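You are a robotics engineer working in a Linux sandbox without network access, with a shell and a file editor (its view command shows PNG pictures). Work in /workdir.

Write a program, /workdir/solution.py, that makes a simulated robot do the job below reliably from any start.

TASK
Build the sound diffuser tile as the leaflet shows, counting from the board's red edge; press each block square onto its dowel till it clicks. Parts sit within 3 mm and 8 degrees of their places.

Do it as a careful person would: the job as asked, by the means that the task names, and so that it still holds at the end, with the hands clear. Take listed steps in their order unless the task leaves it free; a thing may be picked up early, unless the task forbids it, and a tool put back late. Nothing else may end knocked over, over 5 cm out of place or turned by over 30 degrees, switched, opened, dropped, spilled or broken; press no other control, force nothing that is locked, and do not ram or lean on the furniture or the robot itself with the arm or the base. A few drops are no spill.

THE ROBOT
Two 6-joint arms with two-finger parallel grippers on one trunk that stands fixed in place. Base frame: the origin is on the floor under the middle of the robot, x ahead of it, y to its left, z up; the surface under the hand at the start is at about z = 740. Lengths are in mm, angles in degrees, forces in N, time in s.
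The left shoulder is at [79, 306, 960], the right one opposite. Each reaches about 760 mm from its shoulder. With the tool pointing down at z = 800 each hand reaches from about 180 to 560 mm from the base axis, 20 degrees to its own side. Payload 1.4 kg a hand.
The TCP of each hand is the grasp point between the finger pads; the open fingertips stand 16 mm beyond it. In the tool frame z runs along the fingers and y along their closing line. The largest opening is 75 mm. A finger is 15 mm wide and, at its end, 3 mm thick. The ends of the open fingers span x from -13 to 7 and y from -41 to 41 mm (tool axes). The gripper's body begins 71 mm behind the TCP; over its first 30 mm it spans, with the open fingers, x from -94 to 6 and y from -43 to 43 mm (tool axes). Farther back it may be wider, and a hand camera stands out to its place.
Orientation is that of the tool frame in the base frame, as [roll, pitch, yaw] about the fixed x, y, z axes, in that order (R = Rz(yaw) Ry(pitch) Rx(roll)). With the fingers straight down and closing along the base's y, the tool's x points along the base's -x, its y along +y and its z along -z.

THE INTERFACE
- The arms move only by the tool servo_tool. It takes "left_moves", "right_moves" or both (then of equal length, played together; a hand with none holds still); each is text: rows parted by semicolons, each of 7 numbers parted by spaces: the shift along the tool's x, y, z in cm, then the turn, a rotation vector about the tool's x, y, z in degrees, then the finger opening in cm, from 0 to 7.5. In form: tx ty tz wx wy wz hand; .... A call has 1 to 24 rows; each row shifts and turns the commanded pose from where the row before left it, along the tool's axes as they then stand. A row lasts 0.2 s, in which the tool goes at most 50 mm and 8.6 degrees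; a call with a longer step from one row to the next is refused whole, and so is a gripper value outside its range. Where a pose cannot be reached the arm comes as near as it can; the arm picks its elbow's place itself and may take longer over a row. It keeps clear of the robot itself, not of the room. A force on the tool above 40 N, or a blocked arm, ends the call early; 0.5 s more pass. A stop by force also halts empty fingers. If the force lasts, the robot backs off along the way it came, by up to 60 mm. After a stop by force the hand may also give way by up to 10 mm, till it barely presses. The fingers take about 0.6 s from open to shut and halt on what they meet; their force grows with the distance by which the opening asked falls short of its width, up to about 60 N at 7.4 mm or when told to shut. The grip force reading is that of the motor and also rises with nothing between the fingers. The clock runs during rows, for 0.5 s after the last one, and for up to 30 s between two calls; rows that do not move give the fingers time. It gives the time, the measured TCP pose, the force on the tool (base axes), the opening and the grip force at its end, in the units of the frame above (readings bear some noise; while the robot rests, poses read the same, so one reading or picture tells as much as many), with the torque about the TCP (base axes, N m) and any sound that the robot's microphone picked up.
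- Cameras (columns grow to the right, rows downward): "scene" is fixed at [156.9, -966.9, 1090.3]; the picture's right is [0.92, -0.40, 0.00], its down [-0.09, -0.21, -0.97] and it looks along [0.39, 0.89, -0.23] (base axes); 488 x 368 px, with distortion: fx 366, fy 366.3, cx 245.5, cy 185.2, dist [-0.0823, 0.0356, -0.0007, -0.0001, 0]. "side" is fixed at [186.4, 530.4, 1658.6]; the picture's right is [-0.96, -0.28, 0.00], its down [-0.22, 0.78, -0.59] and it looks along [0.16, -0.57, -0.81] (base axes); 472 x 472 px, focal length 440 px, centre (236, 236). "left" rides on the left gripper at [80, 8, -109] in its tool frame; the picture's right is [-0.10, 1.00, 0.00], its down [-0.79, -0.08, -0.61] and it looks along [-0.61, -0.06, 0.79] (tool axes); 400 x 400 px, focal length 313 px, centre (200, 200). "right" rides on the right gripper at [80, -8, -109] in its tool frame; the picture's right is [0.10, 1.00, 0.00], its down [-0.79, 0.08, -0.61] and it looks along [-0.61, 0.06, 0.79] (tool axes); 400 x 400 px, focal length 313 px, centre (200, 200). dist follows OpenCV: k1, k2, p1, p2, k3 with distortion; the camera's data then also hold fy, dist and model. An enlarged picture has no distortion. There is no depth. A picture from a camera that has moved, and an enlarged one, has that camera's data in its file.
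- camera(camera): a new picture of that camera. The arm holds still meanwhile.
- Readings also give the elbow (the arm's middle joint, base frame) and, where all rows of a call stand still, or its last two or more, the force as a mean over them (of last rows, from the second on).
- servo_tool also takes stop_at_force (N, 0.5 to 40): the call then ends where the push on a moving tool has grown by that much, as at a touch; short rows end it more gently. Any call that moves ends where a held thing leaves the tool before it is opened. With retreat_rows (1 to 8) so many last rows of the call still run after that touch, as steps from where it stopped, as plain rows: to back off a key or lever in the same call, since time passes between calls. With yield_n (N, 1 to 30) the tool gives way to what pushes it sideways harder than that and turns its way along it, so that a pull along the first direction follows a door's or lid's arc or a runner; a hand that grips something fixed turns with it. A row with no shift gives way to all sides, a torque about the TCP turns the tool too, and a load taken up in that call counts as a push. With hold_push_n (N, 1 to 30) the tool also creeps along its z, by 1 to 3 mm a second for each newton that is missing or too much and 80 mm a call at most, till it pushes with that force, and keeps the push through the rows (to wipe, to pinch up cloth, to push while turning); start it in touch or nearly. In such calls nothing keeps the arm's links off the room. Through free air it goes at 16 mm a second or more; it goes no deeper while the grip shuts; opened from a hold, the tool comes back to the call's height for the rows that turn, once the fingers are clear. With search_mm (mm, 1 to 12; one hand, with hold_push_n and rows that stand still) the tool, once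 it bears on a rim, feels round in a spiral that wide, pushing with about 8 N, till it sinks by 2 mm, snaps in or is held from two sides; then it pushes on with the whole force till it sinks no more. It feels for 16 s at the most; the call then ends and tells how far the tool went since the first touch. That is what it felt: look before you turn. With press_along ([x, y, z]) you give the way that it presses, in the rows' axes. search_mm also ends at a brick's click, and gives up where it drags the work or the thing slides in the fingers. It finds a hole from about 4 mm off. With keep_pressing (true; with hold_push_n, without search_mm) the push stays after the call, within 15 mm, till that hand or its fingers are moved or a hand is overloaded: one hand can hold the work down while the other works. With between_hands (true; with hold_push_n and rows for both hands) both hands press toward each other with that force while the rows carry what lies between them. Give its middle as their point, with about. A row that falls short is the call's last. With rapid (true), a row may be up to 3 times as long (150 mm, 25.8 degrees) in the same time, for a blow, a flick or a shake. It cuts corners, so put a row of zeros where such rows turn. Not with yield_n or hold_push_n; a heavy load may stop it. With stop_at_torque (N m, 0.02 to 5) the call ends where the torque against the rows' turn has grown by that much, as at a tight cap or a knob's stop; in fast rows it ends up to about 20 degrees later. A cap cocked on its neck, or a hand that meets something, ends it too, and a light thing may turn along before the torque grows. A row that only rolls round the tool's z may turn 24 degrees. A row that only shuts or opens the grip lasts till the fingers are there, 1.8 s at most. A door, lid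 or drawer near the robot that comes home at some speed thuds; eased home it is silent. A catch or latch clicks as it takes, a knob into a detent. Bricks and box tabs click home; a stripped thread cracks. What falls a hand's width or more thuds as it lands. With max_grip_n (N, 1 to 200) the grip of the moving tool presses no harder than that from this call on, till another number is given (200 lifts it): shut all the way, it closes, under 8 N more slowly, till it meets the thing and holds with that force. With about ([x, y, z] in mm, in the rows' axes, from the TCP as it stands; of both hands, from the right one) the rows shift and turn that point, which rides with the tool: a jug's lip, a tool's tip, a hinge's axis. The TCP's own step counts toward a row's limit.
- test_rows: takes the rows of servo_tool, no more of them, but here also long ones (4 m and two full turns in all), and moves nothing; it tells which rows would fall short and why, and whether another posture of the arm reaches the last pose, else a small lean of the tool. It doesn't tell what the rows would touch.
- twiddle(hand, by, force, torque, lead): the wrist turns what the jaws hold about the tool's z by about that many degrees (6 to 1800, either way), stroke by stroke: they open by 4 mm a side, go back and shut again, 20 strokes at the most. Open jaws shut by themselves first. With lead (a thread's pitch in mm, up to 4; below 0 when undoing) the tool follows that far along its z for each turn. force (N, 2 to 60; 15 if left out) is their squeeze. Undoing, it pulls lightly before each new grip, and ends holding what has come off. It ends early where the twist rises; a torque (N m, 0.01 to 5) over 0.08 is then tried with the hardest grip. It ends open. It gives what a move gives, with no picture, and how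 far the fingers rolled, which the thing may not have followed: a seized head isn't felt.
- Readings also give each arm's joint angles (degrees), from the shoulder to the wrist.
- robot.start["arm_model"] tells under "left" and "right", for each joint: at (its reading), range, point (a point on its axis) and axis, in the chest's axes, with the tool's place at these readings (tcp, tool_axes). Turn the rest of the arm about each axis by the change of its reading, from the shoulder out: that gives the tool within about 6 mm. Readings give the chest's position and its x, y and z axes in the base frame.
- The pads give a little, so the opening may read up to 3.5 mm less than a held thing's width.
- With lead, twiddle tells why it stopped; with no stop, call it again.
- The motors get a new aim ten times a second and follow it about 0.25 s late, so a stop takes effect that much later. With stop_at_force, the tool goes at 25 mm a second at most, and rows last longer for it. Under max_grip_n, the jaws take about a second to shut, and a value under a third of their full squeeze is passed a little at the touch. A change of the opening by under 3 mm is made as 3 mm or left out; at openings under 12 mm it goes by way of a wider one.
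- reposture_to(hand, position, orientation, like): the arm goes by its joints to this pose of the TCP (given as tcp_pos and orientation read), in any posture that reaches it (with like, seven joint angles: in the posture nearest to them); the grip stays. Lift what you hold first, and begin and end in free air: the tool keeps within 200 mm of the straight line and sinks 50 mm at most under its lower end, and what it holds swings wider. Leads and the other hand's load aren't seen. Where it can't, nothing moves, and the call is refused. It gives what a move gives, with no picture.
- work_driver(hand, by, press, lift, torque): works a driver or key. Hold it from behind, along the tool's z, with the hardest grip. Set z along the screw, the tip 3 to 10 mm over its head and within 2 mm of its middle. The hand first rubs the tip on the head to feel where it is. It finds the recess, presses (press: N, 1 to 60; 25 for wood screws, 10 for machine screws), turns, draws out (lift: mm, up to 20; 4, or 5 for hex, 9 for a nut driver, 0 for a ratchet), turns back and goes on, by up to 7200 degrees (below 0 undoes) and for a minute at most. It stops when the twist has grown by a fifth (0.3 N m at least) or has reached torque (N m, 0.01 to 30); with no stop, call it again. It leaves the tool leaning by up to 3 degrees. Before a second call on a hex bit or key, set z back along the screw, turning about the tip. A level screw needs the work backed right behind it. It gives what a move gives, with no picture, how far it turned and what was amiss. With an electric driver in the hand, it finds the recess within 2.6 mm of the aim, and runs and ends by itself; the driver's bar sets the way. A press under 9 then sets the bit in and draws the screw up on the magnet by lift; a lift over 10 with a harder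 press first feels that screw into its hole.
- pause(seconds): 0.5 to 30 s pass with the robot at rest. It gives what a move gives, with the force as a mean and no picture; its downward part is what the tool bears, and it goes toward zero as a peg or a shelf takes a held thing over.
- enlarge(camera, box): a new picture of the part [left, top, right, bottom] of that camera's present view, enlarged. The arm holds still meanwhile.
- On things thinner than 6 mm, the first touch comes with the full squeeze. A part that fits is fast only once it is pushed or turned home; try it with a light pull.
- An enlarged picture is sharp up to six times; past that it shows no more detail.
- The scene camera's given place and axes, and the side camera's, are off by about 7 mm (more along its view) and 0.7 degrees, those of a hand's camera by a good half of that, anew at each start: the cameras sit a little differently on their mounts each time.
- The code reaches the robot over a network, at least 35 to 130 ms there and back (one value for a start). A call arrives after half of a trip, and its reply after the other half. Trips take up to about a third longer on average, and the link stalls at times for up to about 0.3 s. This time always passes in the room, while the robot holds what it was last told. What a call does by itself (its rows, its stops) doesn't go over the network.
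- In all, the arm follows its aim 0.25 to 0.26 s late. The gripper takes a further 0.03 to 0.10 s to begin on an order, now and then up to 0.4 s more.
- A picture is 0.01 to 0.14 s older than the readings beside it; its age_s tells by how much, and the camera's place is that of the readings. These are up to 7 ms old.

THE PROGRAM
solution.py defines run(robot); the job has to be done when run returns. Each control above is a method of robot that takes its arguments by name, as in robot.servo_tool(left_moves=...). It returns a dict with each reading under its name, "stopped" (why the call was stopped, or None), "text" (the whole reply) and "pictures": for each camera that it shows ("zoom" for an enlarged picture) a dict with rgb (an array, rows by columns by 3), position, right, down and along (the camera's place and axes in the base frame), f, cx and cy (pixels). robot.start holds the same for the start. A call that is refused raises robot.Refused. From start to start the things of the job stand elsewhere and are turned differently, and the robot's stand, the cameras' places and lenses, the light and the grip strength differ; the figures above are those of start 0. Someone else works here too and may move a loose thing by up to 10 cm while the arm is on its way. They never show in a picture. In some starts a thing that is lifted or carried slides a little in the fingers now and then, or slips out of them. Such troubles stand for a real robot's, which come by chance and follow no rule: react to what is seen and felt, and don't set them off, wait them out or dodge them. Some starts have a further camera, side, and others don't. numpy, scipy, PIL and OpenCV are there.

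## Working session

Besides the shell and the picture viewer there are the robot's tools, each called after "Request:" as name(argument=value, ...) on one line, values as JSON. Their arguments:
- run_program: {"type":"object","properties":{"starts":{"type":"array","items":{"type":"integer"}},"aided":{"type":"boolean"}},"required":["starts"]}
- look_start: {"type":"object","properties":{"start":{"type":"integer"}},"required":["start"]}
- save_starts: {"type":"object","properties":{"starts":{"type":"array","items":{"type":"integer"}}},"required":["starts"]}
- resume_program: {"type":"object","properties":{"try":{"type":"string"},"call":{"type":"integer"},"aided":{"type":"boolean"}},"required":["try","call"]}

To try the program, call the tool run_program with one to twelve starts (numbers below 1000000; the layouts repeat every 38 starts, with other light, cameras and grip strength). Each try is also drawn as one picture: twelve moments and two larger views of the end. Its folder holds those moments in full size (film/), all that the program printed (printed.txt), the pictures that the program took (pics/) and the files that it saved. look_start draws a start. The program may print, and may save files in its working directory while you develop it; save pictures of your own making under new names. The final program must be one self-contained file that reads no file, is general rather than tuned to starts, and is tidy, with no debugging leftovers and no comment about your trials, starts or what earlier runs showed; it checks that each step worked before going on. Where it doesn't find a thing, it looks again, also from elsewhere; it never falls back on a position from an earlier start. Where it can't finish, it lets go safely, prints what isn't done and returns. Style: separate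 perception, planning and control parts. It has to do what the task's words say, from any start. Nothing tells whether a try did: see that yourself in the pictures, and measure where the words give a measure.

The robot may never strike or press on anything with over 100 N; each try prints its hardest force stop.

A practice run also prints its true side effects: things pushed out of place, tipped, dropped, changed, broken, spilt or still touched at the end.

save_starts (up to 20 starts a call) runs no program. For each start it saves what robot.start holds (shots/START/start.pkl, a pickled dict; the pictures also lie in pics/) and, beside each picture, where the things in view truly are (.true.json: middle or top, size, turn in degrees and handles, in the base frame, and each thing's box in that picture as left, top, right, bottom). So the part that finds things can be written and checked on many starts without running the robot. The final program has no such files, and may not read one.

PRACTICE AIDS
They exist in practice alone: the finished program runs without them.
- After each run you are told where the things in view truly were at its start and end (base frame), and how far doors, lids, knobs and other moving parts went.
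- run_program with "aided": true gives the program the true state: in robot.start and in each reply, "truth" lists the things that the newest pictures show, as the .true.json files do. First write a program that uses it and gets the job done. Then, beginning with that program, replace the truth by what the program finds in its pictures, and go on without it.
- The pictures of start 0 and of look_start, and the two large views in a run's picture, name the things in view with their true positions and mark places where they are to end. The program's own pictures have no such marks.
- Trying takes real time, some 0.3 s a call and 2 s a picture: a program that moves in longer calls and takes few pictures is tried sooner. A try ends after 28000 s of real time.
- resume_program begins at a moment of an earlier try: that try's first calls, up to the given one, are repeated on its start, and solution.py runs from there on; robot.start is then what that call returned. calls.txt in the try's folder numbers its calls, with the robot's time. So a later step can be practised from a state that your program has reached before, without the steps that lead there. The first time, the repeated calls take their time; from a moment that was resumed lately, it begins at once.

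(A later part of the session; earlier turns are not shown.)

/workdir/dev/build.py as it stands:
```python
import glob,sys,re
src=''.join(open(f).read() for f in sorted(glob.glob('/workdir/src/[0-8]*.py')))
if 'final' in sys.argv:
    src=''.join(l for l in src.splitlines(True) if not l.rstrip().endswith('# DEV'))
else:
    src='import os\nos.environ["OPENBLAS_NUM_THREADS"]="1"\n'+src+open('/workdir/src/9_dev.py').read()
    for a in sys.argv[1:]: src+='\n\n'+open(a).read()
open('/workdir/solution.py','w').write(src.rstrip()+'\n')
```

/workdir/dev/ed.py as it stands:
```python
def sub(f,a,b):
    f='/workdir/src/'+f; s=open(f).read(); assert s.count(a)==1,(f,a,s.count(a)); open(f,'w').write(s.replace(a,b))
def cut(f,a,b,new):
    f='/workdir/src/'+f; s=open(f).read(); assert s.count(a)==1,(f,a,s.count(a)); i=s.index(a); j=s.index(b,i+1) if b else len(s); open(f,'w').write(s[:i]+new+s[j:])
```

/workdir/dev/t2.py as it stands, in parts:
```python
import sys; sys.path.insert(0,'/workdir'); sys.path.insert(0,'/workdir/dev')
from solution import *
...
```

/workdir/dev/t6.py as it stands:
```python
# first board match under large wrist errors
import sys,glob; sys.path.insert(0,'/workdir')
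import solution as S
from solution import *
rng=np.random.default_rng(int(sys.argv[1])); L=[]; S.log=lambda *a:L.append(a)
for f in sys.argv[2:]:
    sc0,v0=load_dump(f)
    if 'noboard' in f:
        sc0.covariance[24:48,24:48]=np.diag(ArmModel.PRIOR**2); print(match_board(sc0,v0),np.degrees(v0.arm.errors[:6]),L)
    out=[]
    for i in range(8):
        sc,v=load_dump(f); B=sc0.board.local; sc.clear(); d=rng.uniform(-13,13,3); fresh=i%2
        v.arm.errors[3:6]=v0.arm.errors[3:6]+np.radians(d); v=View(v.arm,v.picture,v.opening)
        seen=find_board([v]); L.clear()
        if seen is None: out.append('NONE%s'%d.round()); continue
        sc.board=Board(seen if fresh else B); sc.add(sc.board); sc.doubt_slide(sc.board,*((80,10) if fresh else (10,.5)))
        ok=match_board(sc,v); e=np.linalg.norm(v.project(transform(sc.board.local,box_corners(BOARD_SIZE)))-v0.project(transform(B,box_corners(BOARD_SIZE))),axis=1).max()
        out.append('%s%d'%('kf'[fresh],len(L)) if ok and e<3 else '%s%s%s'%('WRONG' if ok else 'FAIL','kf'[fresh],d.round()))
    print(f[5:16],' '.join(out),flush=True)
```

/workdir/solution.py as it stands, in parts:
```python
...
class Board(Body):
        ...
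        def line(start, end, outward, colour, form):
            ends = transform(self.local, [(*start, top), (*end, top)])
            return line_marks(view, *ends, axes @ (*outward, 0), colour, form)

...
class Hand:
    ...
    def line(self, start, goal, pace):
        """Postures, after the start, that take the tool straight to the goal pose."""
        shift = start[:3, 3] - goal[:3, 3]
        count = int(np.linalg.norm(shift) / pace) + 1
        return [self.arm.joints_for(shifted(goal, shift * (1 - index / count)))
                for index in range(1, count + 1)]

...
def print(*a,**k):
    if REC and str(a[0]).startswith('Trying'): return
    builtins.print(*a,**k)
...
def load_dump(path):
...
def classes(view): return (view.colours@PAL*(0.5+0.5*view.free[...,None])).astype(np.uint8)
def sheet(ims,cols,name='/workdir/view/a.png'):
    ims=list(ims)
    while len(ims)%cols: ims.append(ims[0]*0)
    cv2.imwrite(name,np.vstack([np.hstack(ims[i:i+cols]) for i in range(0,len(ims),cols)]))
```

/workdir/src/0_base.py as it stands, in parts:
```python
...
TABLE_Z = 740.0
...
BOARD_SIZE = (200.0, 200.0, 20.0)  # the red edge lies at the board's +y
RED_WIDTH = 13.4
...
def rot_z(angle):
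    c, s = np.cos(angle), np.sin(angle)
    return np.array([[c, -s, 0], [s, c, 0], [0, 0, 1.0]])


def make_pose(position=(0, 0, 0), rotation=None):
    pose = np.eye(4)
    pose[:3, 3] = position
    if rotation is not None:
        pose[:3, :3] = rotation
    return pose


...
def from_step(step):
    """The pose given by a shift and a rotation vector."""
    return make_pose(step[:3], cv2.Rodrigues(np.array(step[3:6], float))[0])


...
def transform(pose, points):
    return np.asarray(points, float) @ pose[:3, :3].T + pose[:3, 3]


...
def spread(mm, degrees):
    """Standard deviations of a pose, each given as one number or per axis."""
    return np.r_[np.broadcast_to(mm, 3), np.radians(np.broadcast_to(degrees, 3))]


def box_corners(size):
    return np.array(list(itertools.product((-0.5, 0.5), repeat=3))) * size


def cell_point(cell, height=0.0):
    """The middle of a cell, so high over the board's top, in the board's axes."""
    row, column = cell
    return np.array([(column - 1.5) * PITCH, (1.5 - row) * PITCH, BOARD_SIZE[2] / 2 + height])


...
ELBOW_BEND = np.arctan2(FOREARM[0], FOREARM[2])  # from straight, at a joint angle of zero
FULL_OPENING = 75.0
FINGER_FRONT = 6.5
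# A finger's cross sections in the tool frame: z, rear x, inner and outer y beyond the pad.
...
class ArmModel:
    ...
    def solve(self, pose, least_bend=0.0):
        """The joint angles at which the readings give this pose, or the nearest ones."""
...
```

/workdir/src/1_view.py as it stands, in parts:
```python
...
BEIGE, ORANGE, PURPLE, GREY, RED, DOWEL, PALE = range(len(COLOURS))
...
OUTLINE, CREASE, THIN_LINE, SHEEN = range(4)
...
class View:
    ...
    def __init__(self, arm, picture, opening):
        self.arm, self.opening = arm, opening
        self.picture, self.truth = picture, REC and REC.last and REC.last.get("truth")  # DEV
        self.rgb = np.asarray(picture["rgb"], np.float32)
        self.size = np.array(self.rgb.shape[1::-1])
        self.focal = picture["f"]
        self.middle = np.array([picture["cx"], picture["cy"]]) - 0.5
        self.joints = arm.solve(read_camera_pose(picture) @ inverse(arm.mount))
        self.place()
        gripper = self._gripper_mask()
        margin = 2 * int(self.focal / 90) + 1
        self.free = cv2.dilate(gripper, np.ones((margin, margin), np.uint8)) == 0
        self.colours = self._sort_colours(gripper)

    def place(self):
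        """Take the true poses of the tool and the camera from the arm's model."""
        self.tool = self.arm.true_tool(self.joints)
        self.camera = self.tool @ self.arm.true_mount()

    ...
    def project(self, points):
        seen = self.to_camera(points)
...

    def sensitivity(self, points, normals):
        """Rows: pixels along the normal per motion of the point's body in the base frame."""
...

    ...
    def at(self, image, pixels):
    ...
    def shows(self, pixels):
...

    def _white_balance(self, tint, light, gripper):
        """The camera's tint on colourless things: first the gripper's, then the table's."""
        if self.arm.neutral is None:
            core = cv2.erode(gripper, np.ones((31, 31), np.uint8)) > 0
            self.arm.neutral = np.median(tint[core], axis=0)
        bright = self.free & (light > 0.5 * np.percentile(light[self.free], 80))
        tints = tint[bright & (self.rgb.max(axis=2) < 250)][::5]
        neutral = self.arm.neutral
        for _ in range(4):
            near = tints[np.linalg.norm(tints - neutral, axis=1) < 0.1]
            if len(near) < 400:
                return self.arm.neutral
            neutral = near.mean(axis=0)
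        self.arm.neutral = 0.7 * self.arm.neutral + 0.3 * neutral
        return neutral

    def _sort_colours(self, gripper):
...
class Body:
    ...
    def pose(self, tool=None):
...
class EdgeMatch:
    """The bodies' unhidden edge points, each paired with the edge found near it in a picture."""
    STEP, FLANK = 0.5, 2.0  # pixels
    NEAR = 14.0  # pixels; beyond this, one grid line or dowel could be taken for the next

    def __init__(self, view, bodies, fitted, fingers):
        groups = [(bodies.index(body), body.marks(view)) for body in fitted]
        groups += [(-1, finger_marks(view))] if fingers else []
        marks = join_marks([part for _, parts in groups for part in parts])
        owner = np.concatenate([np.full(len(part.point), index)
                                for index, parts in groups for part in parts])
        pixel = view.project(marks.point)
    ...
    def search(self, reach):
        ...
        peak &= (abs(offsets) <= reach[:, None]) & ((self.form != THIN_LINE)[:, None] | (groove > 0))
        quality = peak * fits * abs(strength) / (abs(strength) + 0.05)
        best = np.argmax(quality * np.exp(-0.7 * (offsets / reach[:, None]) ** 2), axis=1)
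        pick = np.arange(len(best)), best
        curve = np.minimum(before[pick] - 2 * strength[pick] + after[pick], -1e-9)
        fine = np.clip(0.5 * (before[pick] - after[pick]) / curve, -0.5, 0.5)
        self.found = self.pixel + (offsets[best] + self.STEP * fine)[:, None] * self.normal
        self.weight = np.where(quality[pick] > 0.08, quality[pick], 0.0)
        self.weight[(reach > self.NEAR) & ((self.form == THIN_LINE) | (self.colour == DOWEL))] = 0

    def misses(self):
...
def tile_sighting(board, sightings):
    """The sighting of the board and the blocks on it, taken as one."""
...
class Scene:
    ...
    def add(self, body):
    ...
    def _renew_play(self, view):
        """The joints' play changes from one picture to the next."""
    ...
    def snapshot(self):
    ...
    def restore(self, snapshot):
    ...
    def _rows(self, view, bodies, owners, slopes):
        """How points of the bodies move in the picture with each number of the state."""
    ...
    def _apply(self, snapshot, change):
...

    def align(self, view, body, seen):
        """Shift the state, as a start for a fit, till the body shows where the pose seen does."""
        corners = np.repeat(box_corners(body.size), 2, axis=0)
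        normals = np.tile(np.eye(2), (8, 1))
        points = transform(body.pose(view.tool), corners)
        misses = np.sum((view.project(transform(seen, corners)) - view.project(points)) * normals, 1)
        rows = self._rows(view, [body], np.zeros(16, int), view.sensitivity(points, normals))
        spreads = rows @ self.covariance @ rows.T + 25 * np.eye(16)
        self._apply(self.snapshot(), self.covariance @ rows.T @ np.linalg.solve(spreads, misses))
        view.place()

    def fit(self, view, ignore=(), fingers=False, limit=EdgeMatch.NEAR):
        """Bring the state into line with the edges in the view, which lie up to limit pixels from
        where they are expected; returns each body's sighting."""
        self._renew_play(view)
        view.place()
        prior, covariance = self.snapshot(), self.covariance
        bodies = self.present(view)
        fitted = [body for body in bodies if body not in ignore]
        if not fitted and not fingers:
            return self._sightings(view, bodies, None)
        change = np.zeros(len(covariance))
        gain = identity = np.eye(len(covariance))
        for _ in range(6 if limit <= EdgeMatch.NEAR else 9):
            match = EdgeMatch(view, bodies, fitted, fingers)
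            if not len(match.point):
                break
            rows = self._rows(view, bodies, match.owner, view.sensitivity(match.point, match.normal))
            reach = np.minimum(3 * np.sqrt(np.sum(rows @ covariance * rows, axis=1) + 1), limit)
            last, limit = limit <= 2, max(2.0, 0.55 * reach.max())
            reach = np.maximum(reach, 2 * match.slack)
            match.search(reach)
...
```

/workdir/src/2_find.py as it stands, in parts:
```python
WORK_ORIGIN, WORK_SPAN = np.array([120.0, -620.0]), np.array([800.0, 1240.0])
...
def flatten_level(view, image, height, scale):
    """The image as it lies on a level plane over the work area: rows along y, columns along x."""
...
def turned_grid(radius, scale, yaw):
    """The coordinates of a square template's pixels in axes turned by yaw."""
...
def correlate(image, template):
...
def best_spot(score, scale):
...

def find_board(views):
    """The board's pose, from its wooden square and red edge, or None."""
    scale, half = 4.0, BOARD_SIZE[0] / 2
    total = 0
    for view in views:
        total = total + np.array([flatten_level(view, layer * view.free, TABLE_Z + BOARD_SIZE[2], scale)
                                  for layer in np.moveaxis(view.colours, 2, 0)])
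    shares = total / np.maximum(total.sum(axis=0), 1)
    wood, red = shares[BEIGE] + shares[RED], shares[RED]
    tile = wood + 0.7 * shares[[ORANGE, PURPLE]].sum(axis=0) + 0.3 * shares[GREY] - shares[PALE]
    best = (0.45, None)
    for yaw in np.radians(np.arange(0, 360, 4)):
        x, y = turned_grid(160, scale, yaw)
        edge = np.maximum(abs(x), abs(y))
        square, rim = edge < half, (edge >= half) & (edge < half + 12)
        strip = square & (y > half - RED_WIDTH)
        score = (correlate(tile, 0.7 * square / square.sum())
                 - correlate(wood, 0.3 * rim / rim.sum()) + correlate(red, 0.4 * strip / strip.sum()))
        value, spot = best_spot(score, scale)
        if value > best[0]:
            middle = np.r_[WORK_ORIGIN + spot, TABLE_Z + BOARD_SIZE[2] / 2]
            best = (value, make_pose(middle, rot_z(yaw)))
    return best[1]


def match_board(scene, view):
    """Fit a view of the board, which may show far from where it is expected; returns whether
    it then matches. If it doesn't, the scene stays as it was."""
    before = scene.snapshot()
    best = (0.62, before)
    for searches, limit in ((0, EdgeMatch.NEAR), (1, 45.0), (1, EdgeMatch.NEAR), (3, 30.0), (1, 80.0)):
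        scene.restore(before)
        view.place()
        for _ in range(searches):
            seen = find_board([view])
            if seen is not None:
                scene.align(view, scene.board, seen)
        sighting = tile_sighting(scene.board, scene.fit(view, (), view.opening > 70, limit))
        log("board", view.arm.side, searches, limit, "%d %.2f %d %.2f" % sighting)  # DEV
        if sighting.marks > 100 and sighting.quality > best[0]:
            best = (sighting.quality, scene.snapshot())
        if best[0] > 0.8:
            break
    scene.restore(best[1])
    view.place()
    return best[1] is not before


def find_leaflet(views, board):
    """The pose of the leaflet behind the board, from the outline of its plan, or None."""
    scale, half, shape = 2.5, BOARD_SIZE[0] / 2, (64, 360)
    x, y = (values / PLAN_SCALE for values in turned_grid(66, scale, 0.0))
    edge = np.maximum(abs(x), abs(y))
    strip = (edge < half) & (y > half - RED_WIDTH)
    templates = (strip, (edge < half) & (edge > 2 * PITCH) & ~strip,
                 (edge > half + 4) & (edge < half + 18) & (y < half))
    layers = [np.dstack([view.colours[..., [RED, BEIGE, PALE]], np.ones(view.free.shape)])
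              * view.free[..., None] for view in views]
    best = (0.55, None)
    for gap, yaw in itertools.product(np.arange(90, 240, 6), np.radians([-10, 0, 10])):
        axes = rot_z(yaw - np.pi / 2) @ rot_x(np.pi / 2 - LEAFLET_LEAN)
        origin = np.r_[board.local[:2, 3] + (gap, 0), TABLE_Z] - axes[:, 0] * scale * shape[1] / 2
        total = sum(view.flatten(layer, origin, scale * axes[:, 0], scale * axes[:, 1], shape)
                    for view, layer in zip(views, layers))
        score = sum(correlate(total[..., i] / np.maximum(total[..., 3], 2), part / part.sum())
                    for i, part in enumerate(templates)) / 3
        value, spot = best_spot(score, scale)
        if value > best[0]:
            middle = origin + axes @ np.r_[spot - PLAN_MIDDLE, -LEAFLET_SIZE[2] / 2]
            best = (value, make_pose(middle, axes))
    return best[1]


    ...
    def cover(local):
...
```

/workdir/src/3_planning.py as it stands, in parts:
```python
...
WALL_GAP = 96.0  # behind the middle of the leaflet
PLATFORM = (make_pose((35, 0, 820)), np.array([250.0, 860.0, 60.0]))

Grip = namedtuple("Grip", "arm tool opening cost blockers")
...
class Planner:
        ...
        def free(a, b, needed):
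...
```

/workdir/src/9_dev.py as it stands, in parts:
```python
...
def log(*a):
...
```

View /workdir/view/a.png

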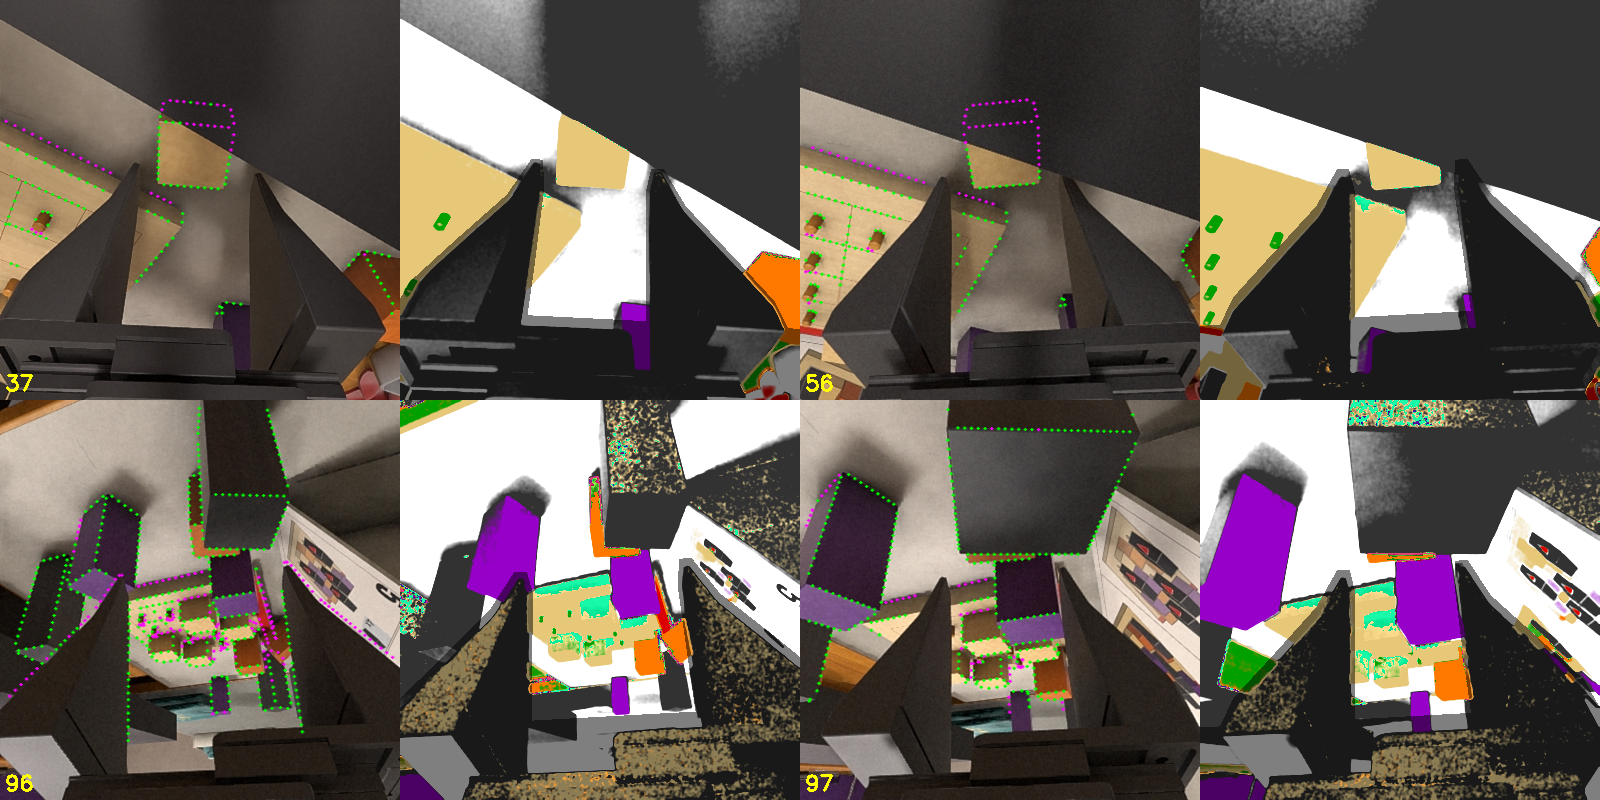

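```bash
cd /workdir; cp -r src /tmp/src_before; cat dev/ed.py; cat > /tmp/e1.py <<'EOF'
import sys; sys.path.insert(0,'/workdir/dev')
from ed import *
sub('src/0_base.py','''FULL_OPENING = 75.0
''','''PLATFORM = (make_pose((35, 0, 820)), np.array([250.0, 860.0, 60.0]))  # that the arms stand on
FULL_OPENING = 75.0
''')
sub('src/3_planning.py','''PLATFORM = (make_pose((35, 0, 820)), np.array([250.0, 860.0, 60.0]))
''','')
sub('src/1_view.py','''        self.colours = self._sort_colours(gripper)
''','''        self.colours = self._sort_colours(gripper)
        self.free &= ~self._platform_mask()
''')
sub('src/1_view.py','''    def _white_balance(self''','''    def _platform_mask(self):
        front, _, top = PLATFORM[0][:3, 3] + PLATFORM[1] / 2 + 2 - self.camera[:3, 3]
        rays = self.rays(np.indices(self.size).T.reshape(-1, 2))
        return ((top < 0) & (top * rays[:, 0] > front * rays[:, 2])).reshape(self.free.shape)

    def _white_balance(self''')
sub('src/2_find.py','''def find_board(views):''','''def annealed(pose, deviations, probes):
    """The pose near this one at which points of a body show on the highest values, found by a
    narrowing random search. Each probe is a view, a layer of values for it and the points."""
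    random, count, poses = np.random.default_rng(0), 900, pose[None]
    for narrowing in 0.82 ** np.arange(16):
        steps = narrowing * deviations * random.normal(size=(count, 6))
        moves = np.tile(np.eye(4), (count, 1, 1))
        moves[:, :3, 3], moves[:, :3, :3] = steps[:, :3], Rotation.from_rotvec(steps[:, 3:]).as_matrix()
        poses = np.r_[poses, random.choice(poses, count) @ moves]
        scores = 0
        for view, layer, points in probes:
            pixels = view.project(points @ poses[:, :3, :3].swapaxes(1, 2) + poses[:, None, :3, 3])
            scores += np.mean(view.at(layer, pixels) * view.shows(pixels), axis=1)
        poses = poses[np.argsort(-scores)[:25]]
    return poses[0]


def find_board(views):''')
cut('src/2_find.py','def find_board(views):','def find_leaflet(','''def find_board(view):
    """The pose at which the board seems to be, by its wooden square and red edge, or None."""
    scale, half, colours = 4.0, BOARD_SIZE[0] / 2, np.moveaxis(view.colours, 2, 0)
    wood, red = colours[BEIGE] + colours[RED], colours[RED]
    tile = wood + 0.7 * (colours[ORANGE] + colours[PURPLE]) + 0.3 * colours[GREY] - colours[PALE]
    layers = (0.7 * tile, -0.3 * wood, 0.4 * red)
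    flat = [flatten_level(view, layer * view.free, TABLE_Z + BOARD_SIZE[2], scale) for layer in layers]
    best = (0.4, None)
    for yaw in np.radians(np.arange(0, 360, 4)):
        x, y = turned_grid(160, scale, yaw)
        edge = np.maximum(abs(x), abs(y))
        parts = (edge < half, (edge >= half) & (edge < half + 12), (edge < half) & (y > half - RED_WIDTH))
        value, spot = best_spot(sum(correlate(image, part / part.sum())
                                    for image, part in zip(flat, parts)), scale)
        if value > best[0]:
            middle = np.r_[WORK_ORIGIN + spot, TABLE_Z + BOARD_SIZE[2] / 2]
            best = (value, make_pose(middle, rot_z(yaw)))
    if best[1] is None:
        return None
    strip = edge_points((2 * half - 8, RED_WIDTH - 6, 0)) + (0, half - RED_WIDTH / 2, BOARD_SIZE[2] / 2)
    parts = (edge_points(np.add(BOARD_SIZE, (-8, -8, 0))), edge_points(np.add(BOARD_SIZE, (8, 8, 0))), strip)
    return annealed(best[1], spread([12, 12, 25], [8, 8, 5]),
                    [(view, softened(layer), part) for layer, part in zip(layers, parts)])


def match_board(scene, view):
    """Fit a view of the board, which may show far from where it is expected; returns whether
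    it then matches. If it doesn't, the scene stays as it was."""
    before = scene.snapshot()
    best = (0.62, before)
    for search in (False, True):
        scene.restore(before)
        view.place()
        seen = find_board(view) if search else None
        if seen is not None:
            scene.align(view, scene.board, seen)
        sighting = tile_sighting(scene.board, scene.fit(view, fingers=view.opening > 70))
        log("board", view.arm.side, search, "%d %.2f %d %.2f" % sighting)  # DEV
        if sighting.marks > 100 and sighting.quality > best[0]:
            best = (sighting.quality, scene.snapshot())
        if best[0] > 0.8:
            break
    scene.restore(best[1])
    view.place()
    return best[1] is not before


''')
sub('src/2_find.py','''def annealed(''','''def softened(layer):
    """The layer with slopes that lead a search to its edges, from near and from afar."""
    return sum(cv2.GaussianBlur(np.float32(layer), (0, 0), blur) for blur in (1.5, 6.0)) / 2


def annealed(''')
sub('src/0_base.py','''def cell_point(''','''def edge_points(size):
    """Points along the edges of a box."""
    ticks = [np.linspace(-0.5, 0.5, int(side / 24) + 2) for side in size]
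    points = np.array(list(itertools.product(*ticks)))
    return points[np.sum(abs(points) == 0.5, axis=1) >= 2] * size


def cell_point(''')
cut('src/1_view.py','    def align(self','        self._renew_play(view)','''    def align(self, view, body, seen):
        """Shift the state, as a start for a fit, till the body shows where the pose seen does."""
        corners = np.repeat(box_corners(body.size), 2, axis=0)
        normals = np.tile(np.eye(2), (8, 1))
        pixels, prior = view.project(transform(seen, corners)), self.snapshot()
        change = np.zeros(len(self.covariance))
        for _ in range(4):
            points = transform(body.pose(view.tool), corners)
            rows = self._rows(view, [body], np.zeros(16, int), view.sensitivity(points, normals))
            misses = np.sum((pixels - view.project(points)) * normals, axis=1) + rows @ change
            spreads = rows @ self.covariance @ rows.T + 9 * np.eye(16)
            change = self.covariance @ rows.T @ np.linalg.solve(spreads, misses)
            self._apply(prior, change)
            view.place()

    def fit(self, view, ignore=(), fingers=False):
        """Bring the state into line with the edges in the view; returns each body's sighting."""
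''')
sub('src/1_view.py','''        change = np.zeros(len(covariance))
        gain = identity = np.eye(len(covariance))
        for _ in range(6 if limit <= EdgeMatch.NEAR else 9):''','''        change, limit = np.zeros(len(covariance)), EdgeMatch.REACH
        gain = identity = np.eye(len(covariance))
        for _ in range(6):''')
sub('src/1_view.py','    NEAR = 14.0  #','    REACH = 14.0  #')
sub('src/1_view.py','''        self.weight[(reach > self.NEAR) & ((self.form == THIN_LINE) | (self.colour == DOWEL))] = 0
''','')
sub('src/5_job.py','find_board([view])','find_board(view)')
sub('dev/t6.py','find_board([v])','find_board(v)')
EOF
python3 /tmp/e1.py; python3 dev/build.py; ls runs/029_start17/dump | head -20; time python3 dev/t6.py 1 runs/029_start17/dump/001* runs/029_start17/dump/003* runs/029_start{16,18,20,21}/dump/001* runs/029_start{22,24,26}/dump/006*
```

```text
def sub(f,a,b):
    f='/workdir/src/'+f; s=open(f).read(); assert s.count(a)==1,(f,a,s.count(a)); open(f,'w').write(s.replace(a,b))
def cut(f,a,b,new):
    f='/workdir/src/'+f; s=open(f).read(); assert s.count(a)==1,(f,a,s.count(a)); i=s.index(a); j=s.index(b,i+1) if b else len(s); open(f,'w').write(s[:i]+new+s[j:])
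001_noboard.pkl
002_noboard.pkl
003_noboard.pkl
004_noboard.pkl
005_noboard.pkl
006_noboard.pkl
007_noboard.pkl
008_noboard.pkl
009_noboard.pkl
010_noboard.pkl
011_noboard.pkl
012_noboard.pkl
013_noboard.pkl
014_noboard.pkl
015_noboard.pkl
016_noboard.pkl
017_noboard.pkl
018_noboard.pkl
019_noboard.pkl
020_noboard.pkl
False [0. 0. 0. 0. 0. 0.] [('board', 'right', 0, 14.0, '21267 0.41 403 0.06'), ('board', 'right', 1, 45.0, '16497 0.99 393 0.32'), ('board', 'right', 1, 14.0, '13149 0.98 349 0.19'), ('board', 'right', 3, 30.0, '13716 0.98 372 0.33'), ('board', 'right', 1, 80.0, '16443 0.99 392 0.28')]
029_start17 FAILk[ 0. 12. -9.] WRONGf[12. -5. -2.] WRONGk[ 9. -2.  1.] FAILf[-12.   7.   1.] FAILk[-4.  7. -5.] FAILf[ -1. -10.  -3.] WRONGk[-8. -6.  7.] FAILf[-6. -0. 12.]
True [-0.3  0.6  0.5  8.2  1.8  2.4] [('board', 'right', 0, 14.0, '6885 0.98 298 0.17'), ('board', 'right', 1, 45.0, '8757 0.97 313 0.19'), ('board', 'right', 1, 14.0, '6885 0.98 298 0.17'), ('board', 'right', 3, 30.0, '8757 0.97 313 0.20'), ('board', 'right', 1, 80.0, '8235 0.97 306 0.19'), ('board', 'right', 0, 14.0, '18126 0.42 378 0.06'), ('board', 'right', 1, 45.0, '12744 0.98 296 0.96')]
029_start17 k2 f2 k2 f1 k2 FAILf[-11.   4.   9.] k2 f1
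029_start16 k2 f1 FAILk[ -8. -11.   9.] f1 FAILk[ -6. -13.   4.] f1 FAILk[-7.  4.  8.] f2
029_start18 k5 FAILf[-12.   5.  11.] k3 f5 k5 FAILf[-9. -3. -5.] k5 f5
029_start20 k2 f1 k2 f2 k4 f5 k2 f1
029_start21 k2 f1 k3 f1 k3 f1 k3 f1
029_start22 k2 f1 k2 f2 k2 f1 k2 f2
029_start24 k2 f1 k2 f1 k2 f1 k2 f1
029_start26 FAILk[ -4.   7. -12.] f1 k3 f1 k2 FAILf[-6.  7. -6.] k2 f2Traceback (most recent call last):
  File "/tmp/e1.py", line 3, in <module>
    sub('src/0_base.py','''FULL_OPENING = 75.0
    ~~~^^^^^^^^^^^^^^^^^^^^^^^^^^^^^^^^^^^^^^^
    ''','''PLATFORM = (make_pose((35, 0, 820)), np.array([250.0, 860.0, 60.0]))  # that the arms stand on
    ^^^^^^^^^^^^^^^^^^^^^^^^^^^^^^^^^^^^^^^^^^^^^^^^^^^^^^^^^^^^^^^^^^^^^^^^^^^^^^^^^^^^^^^^^^^^^^^^^^^^^
    FULL_OPENING = 75.0
    ^^^^^^^^^^^^^^^^^^^
    ''')
    ^^^^
  File "/workdir/dev/ed.py", line 2, in sub
    f='/workdir/src/'+f; s=open(f).read(); assert s.count(a)==1,(f,a,s.count(a)); open(f,'w').write(s.replace(a,b))
                           ~~~~^^^
FileNotFoundError: [Errno 2] No such file or directory: '/workdir/src/src/0_base.py'

real	3m45.527s
user	3m45.182s
sys	0m0.229s
```

```bash
cd /workdir; sed -i "s#'src/#'#; s#'dev/t6.py'#'../dev/t6.py'#" /tmp/e1.py; python3 /tmp/e1.py && python3 dev/build.py && (time python3 dev/t6.py 1 runs/029_start17/dump/001* runs/029_start17/dump/003* runs/029_start{16,18,20,21}/dump/001* runs/029_start{22,24,26}/dump/006*)
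```

```text
False [0. 0. 0. 0. 0. 0.] [('board', 'right', False, '21267 0.41 403 0.06'), ('board', 'right', True, '9837 0.98 315 0.20')]
029_start17 FAILk[ 0. 12. -9.] FAILf[12. -5. -2.] WRONGk[ 9. -2.  1.] FAILf[-12.   7.   1.] FAILk[-4.  7. -5.] FAILf[ -1. -10.  -3.] FAILk[-8. -6.  7.] FAILf[-6. -0. 12.]
False [0. 0. 0. 0. 0. 0.] [('board', 'right', False, '5895 0.98 287 0.16'), ('board', 'right', True, '5895 0.98 287 0.16'), ('board', 'right', False, '18126 0.42 378 0.06'), ('board', 'right', True, '10089 0.98 267 0.27')]
029_start17 FAILk[12.  6.  1.] FAILf[-6. -9. 12.] FAILk[  0. -10.   3.] FAILf[ 7.  3. 11.] FAILk[-12.   1.  -1.] FAILf[-11.   4.   9.] FAILk[ 2. -6.  9.] FAILf[0. 0. 7.]
029_start16 FAILk[-9.  8.  5.] FAILf[ 7. -8.  8.] FAILk[ -8. -11.   9.] FAILf[ 9. 10. -1.] FAILk[ -6. -13.   4.] FAILf[ 6.  9. -6.] FAILk[-7.  4.  8.] FAILf[12. -9. -0.]
029_start18 FAILk[10. -2.  2.] FAILf[-12.   5.  11.] FAILk[ 8. 10.  4.] FAILf[-7.  7. -7.] WRONGk[  9. -11.   8.] FAILf[-9. -3. -5.] FAILk[ 5. -8. -3.] FAILf[-13.  -6.  -2.]
029_start20 FAILk[-10.   3.  -3.] f1 FAILk[10.  3.  8.] FAILf[-4.  1. -8.] FAILk[13. -7. -6.] FAILf[-11.  -6.   7.] FAILk[  5. -10.  -3.] FAILf[-2.  4. -1.]
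029_start21 FAILk[2. 9. 6.] f1 FAILk[-10.  -8.  -6.] FAILf[-5. -5.  2.] k2 FAILf[ 7.  3. 11.] k2 FAILf[ -0.  -7. -10.]
029_start22 k2 f1 k2 f2 k2 f1 k2 f1
029_start24 FAILk[-8. 13.  7.] FAILf[-4.  4. -3.] FAILk[ -3.   0. -13.] FAILf[-0. 12. -6.] FAILk[ 6. -1. -8.] FAILf[ 11. -13.  -5.] FAILk[13. -6.  9.] FAILf[3. 8. 3.]
029_start26 FAILk[ -4.   7. -12.] FAILf[-1. -3. -1.] FAILk[-10.  -7.   2.] FAILf[-3.  8.  3.] FAILk[9. 6. 3.] FAILf[-6.  7. -6.] FAILk[-11.  12.   1.] FAILf[7. 1. 3.]
real	3m2.941s
user	3m2.504s
sys	0m0.248s
```

```bash
cd /workdir; cat > dev/t7.py <<'EOF'
import sys,glob; sys.path.insert(0,'/workdir')
from solution import *
ims=[]
def box(im,v,P,size,c):
    px=v.project(transform(P,box_corners(size)))
    for i,j in itertools.combinations(range(8),2):
        if bin(i^j).count('1')==1: cv2.line(im,tuple(np.rint(px[i]).astype(int).tolist()),tuple(np.rint(px[j]).astype(int).tolist()),c,1,cv2.LINE_AA)
if __name__=='__main__':
  for f in sys.argv[1:]:
    sc,v=load_dump(f); t=time.time(); P=find_board(v); print(time.time()-t)
    for im in (v.rgb[...,::-1].astype(np.uint8).copy(),classes(v)):
        if P is not None: box(im,v,P,BOARD_SIZE,(255,0,0))
        ims.append(im)
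  sheet(ims,4)
EOF
python3 dev/t7.py runs/029_start17/dump/00[13]* runs/029_start{16,18}/dump/001* runs/029_start{24,26}/dump/006*
```

```text
1.1402413845062256
1.1339988708496094
1.2463457584381104
1.1537208557128906
1.1916987895965576
1.1609234809875488
```

View /workdir/view/a.png

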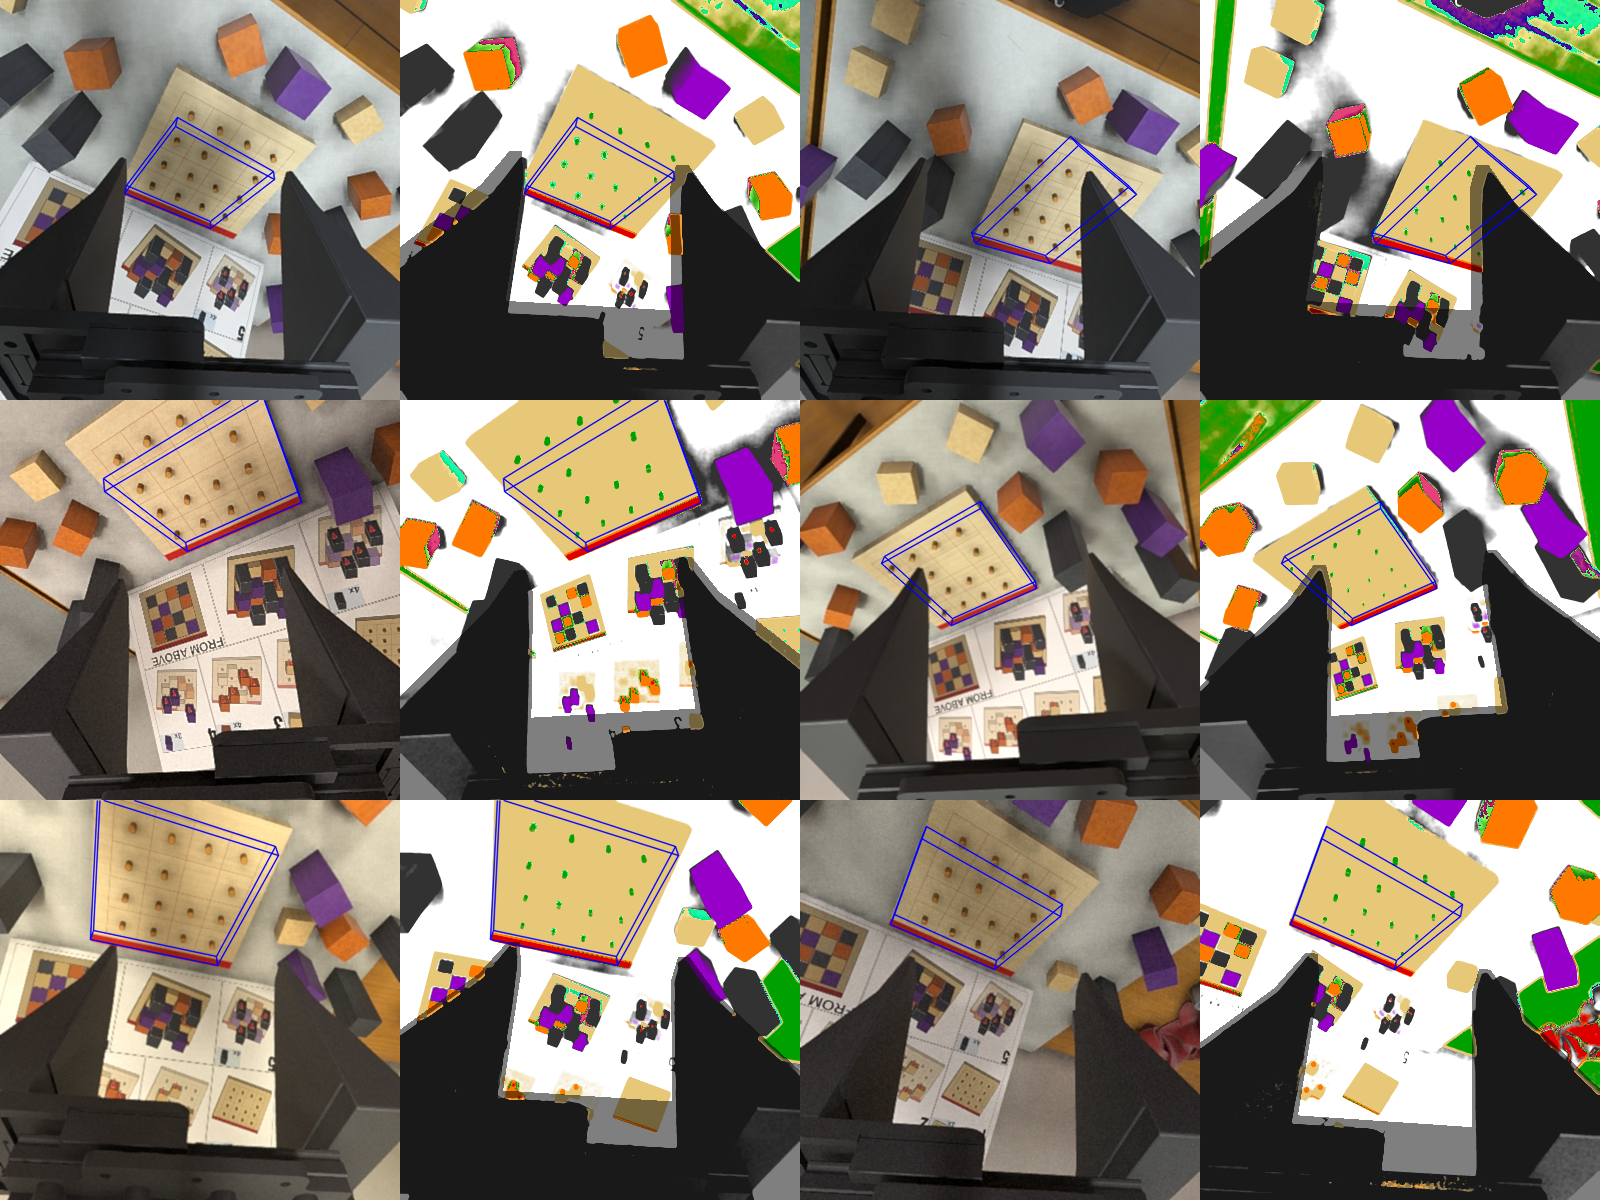

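```bash
cd /workdir; cat > /tmp/e2.py <<'EOF'
import sys; sys.path.insert(0,'/workdir/dev')
from ed import *
cut('0_base.py','def edge_points(','def cell_point(','')
cut('2_find.py','def softened(','def find_board(','''def cover(view, gain, corners):
    """For each set of corners, the sum of a half-size layer over their outline in the view."""
    outlines = np.int32(8 * np.clip(view.project(corners), -1000, 1000))
    return np.array([np.vdot(gain, cv2.fillConvexPoly(0 * gain, cv2.convexHull(outline), 1, shift=4))
                     for outline in outlines])


def best_cover(poses, deviations, probes):
    """The pose near these at which a body's outlines cover the most gain, found by a narrowing
    random search. Each probe is a view, a layer of gains for it and corners on the body."""
    random, count = np.random.default_rng(0), 250
    probes = [(view, np.float32(gain * view.free)[::2, ::2].copy(), points) for view, gain, points in probes]
    for narrowing in 0.85 ** np.arange(18):
        steps = narrowing * deviations * random.normal(size=(count, 6))
        poses = np.r_[poses, random.choice(poses, count) @ np.array([from_step(step) for step in steps])]
        scores = sum(cover(view, gain, points @ poses[:, :3, :3].swapaxes(1, 2) + poses[:, None, :3, 3])
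                     for view, gain, points in probes)
        poses = poses[np.argsort(-scores)[:12]]
    return poses[0]


''')
cut('2_find.py','    strip = edge_points(','def match_board(','''    strip = box_corners((2 * half, RED_WIDTH, 0)) + (0, half - RED_WIDTH / 2, BOARD_SIZE[2] / 2)
    whole = 1.3 * (wood + colours[DOWEL]) - 0.7 * colours[PALE] - 0.3
    return best_cover([best[1]], spread([10, 10, 20], [6, 6, 4]),
                      [(view, whole, box_corners(BOARD_SIZE)), (view, 3 * red - 1, strip)])


''')
EOF
python3 /tmp/e2.py && python3 dev/build.py && python3 dev/t7.py runs/029_start17/dump/00[13]* runs/029_start{16,18}/dump/001* runs/029_start{24,26}/dump/006*;  (python3 dev/t6.py 1 runs/029_start17/dump/001* runs/029_start17/dump/003* runs/029_start{16,18}/dump/001* & python3 dev/t6.py 2 runs/029_start{20,21}/dump/001* runs/029_start{22,24,26}/dump/006*; wait)
```

```text
1.7404651641845703
1.0348789691925049
1.0594286918640137
1.0218584537506104
1.053088903427124
1.0508038997650146
True [-0.3  0.6  0.5  9.   2.   2.3] [('board', 'right', False, '21267 0.41 403 0.06'), ('board', 'right', True, '18117 0.98 386 0.97')]
029_start17 k2 f1 k2 f1 k2 f1 k2 f1
029_start20 k2 FAILf[-11.   3.   6.] k2 f1 k2 f1 k2 f2
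True [-0.3  0.6  0.5  8.4  1.8  2.4] [('board', 'right', False, '18126 0.98 385 0.86'), ('board', 'right', False, '18126 0.42 378 0.06'), ('board', 'right', True, '12744 0.98 296 0.96')]
029_start17 k2 f1 k2 f1 k2 f1 k2 f1
029_start21 k2 f1 k2 f1 k2 f1 k2 f1
029_start16 k2 f1 k2 f1 k2 f1 k2 f1
029_start22 k2 f1 k2 f1 k2 f1 k2 f1
029_start24 k2 f1 k2 f1 k2 f1 k2 f1
029_start18 k2 FAILf[-12.   5.  11.] k2 f2 k2 f2 k2 FAILf[-13.  -6.  -2.]
029_start26 k2 f1 k2 f1 k2 f1 k2 f2
```

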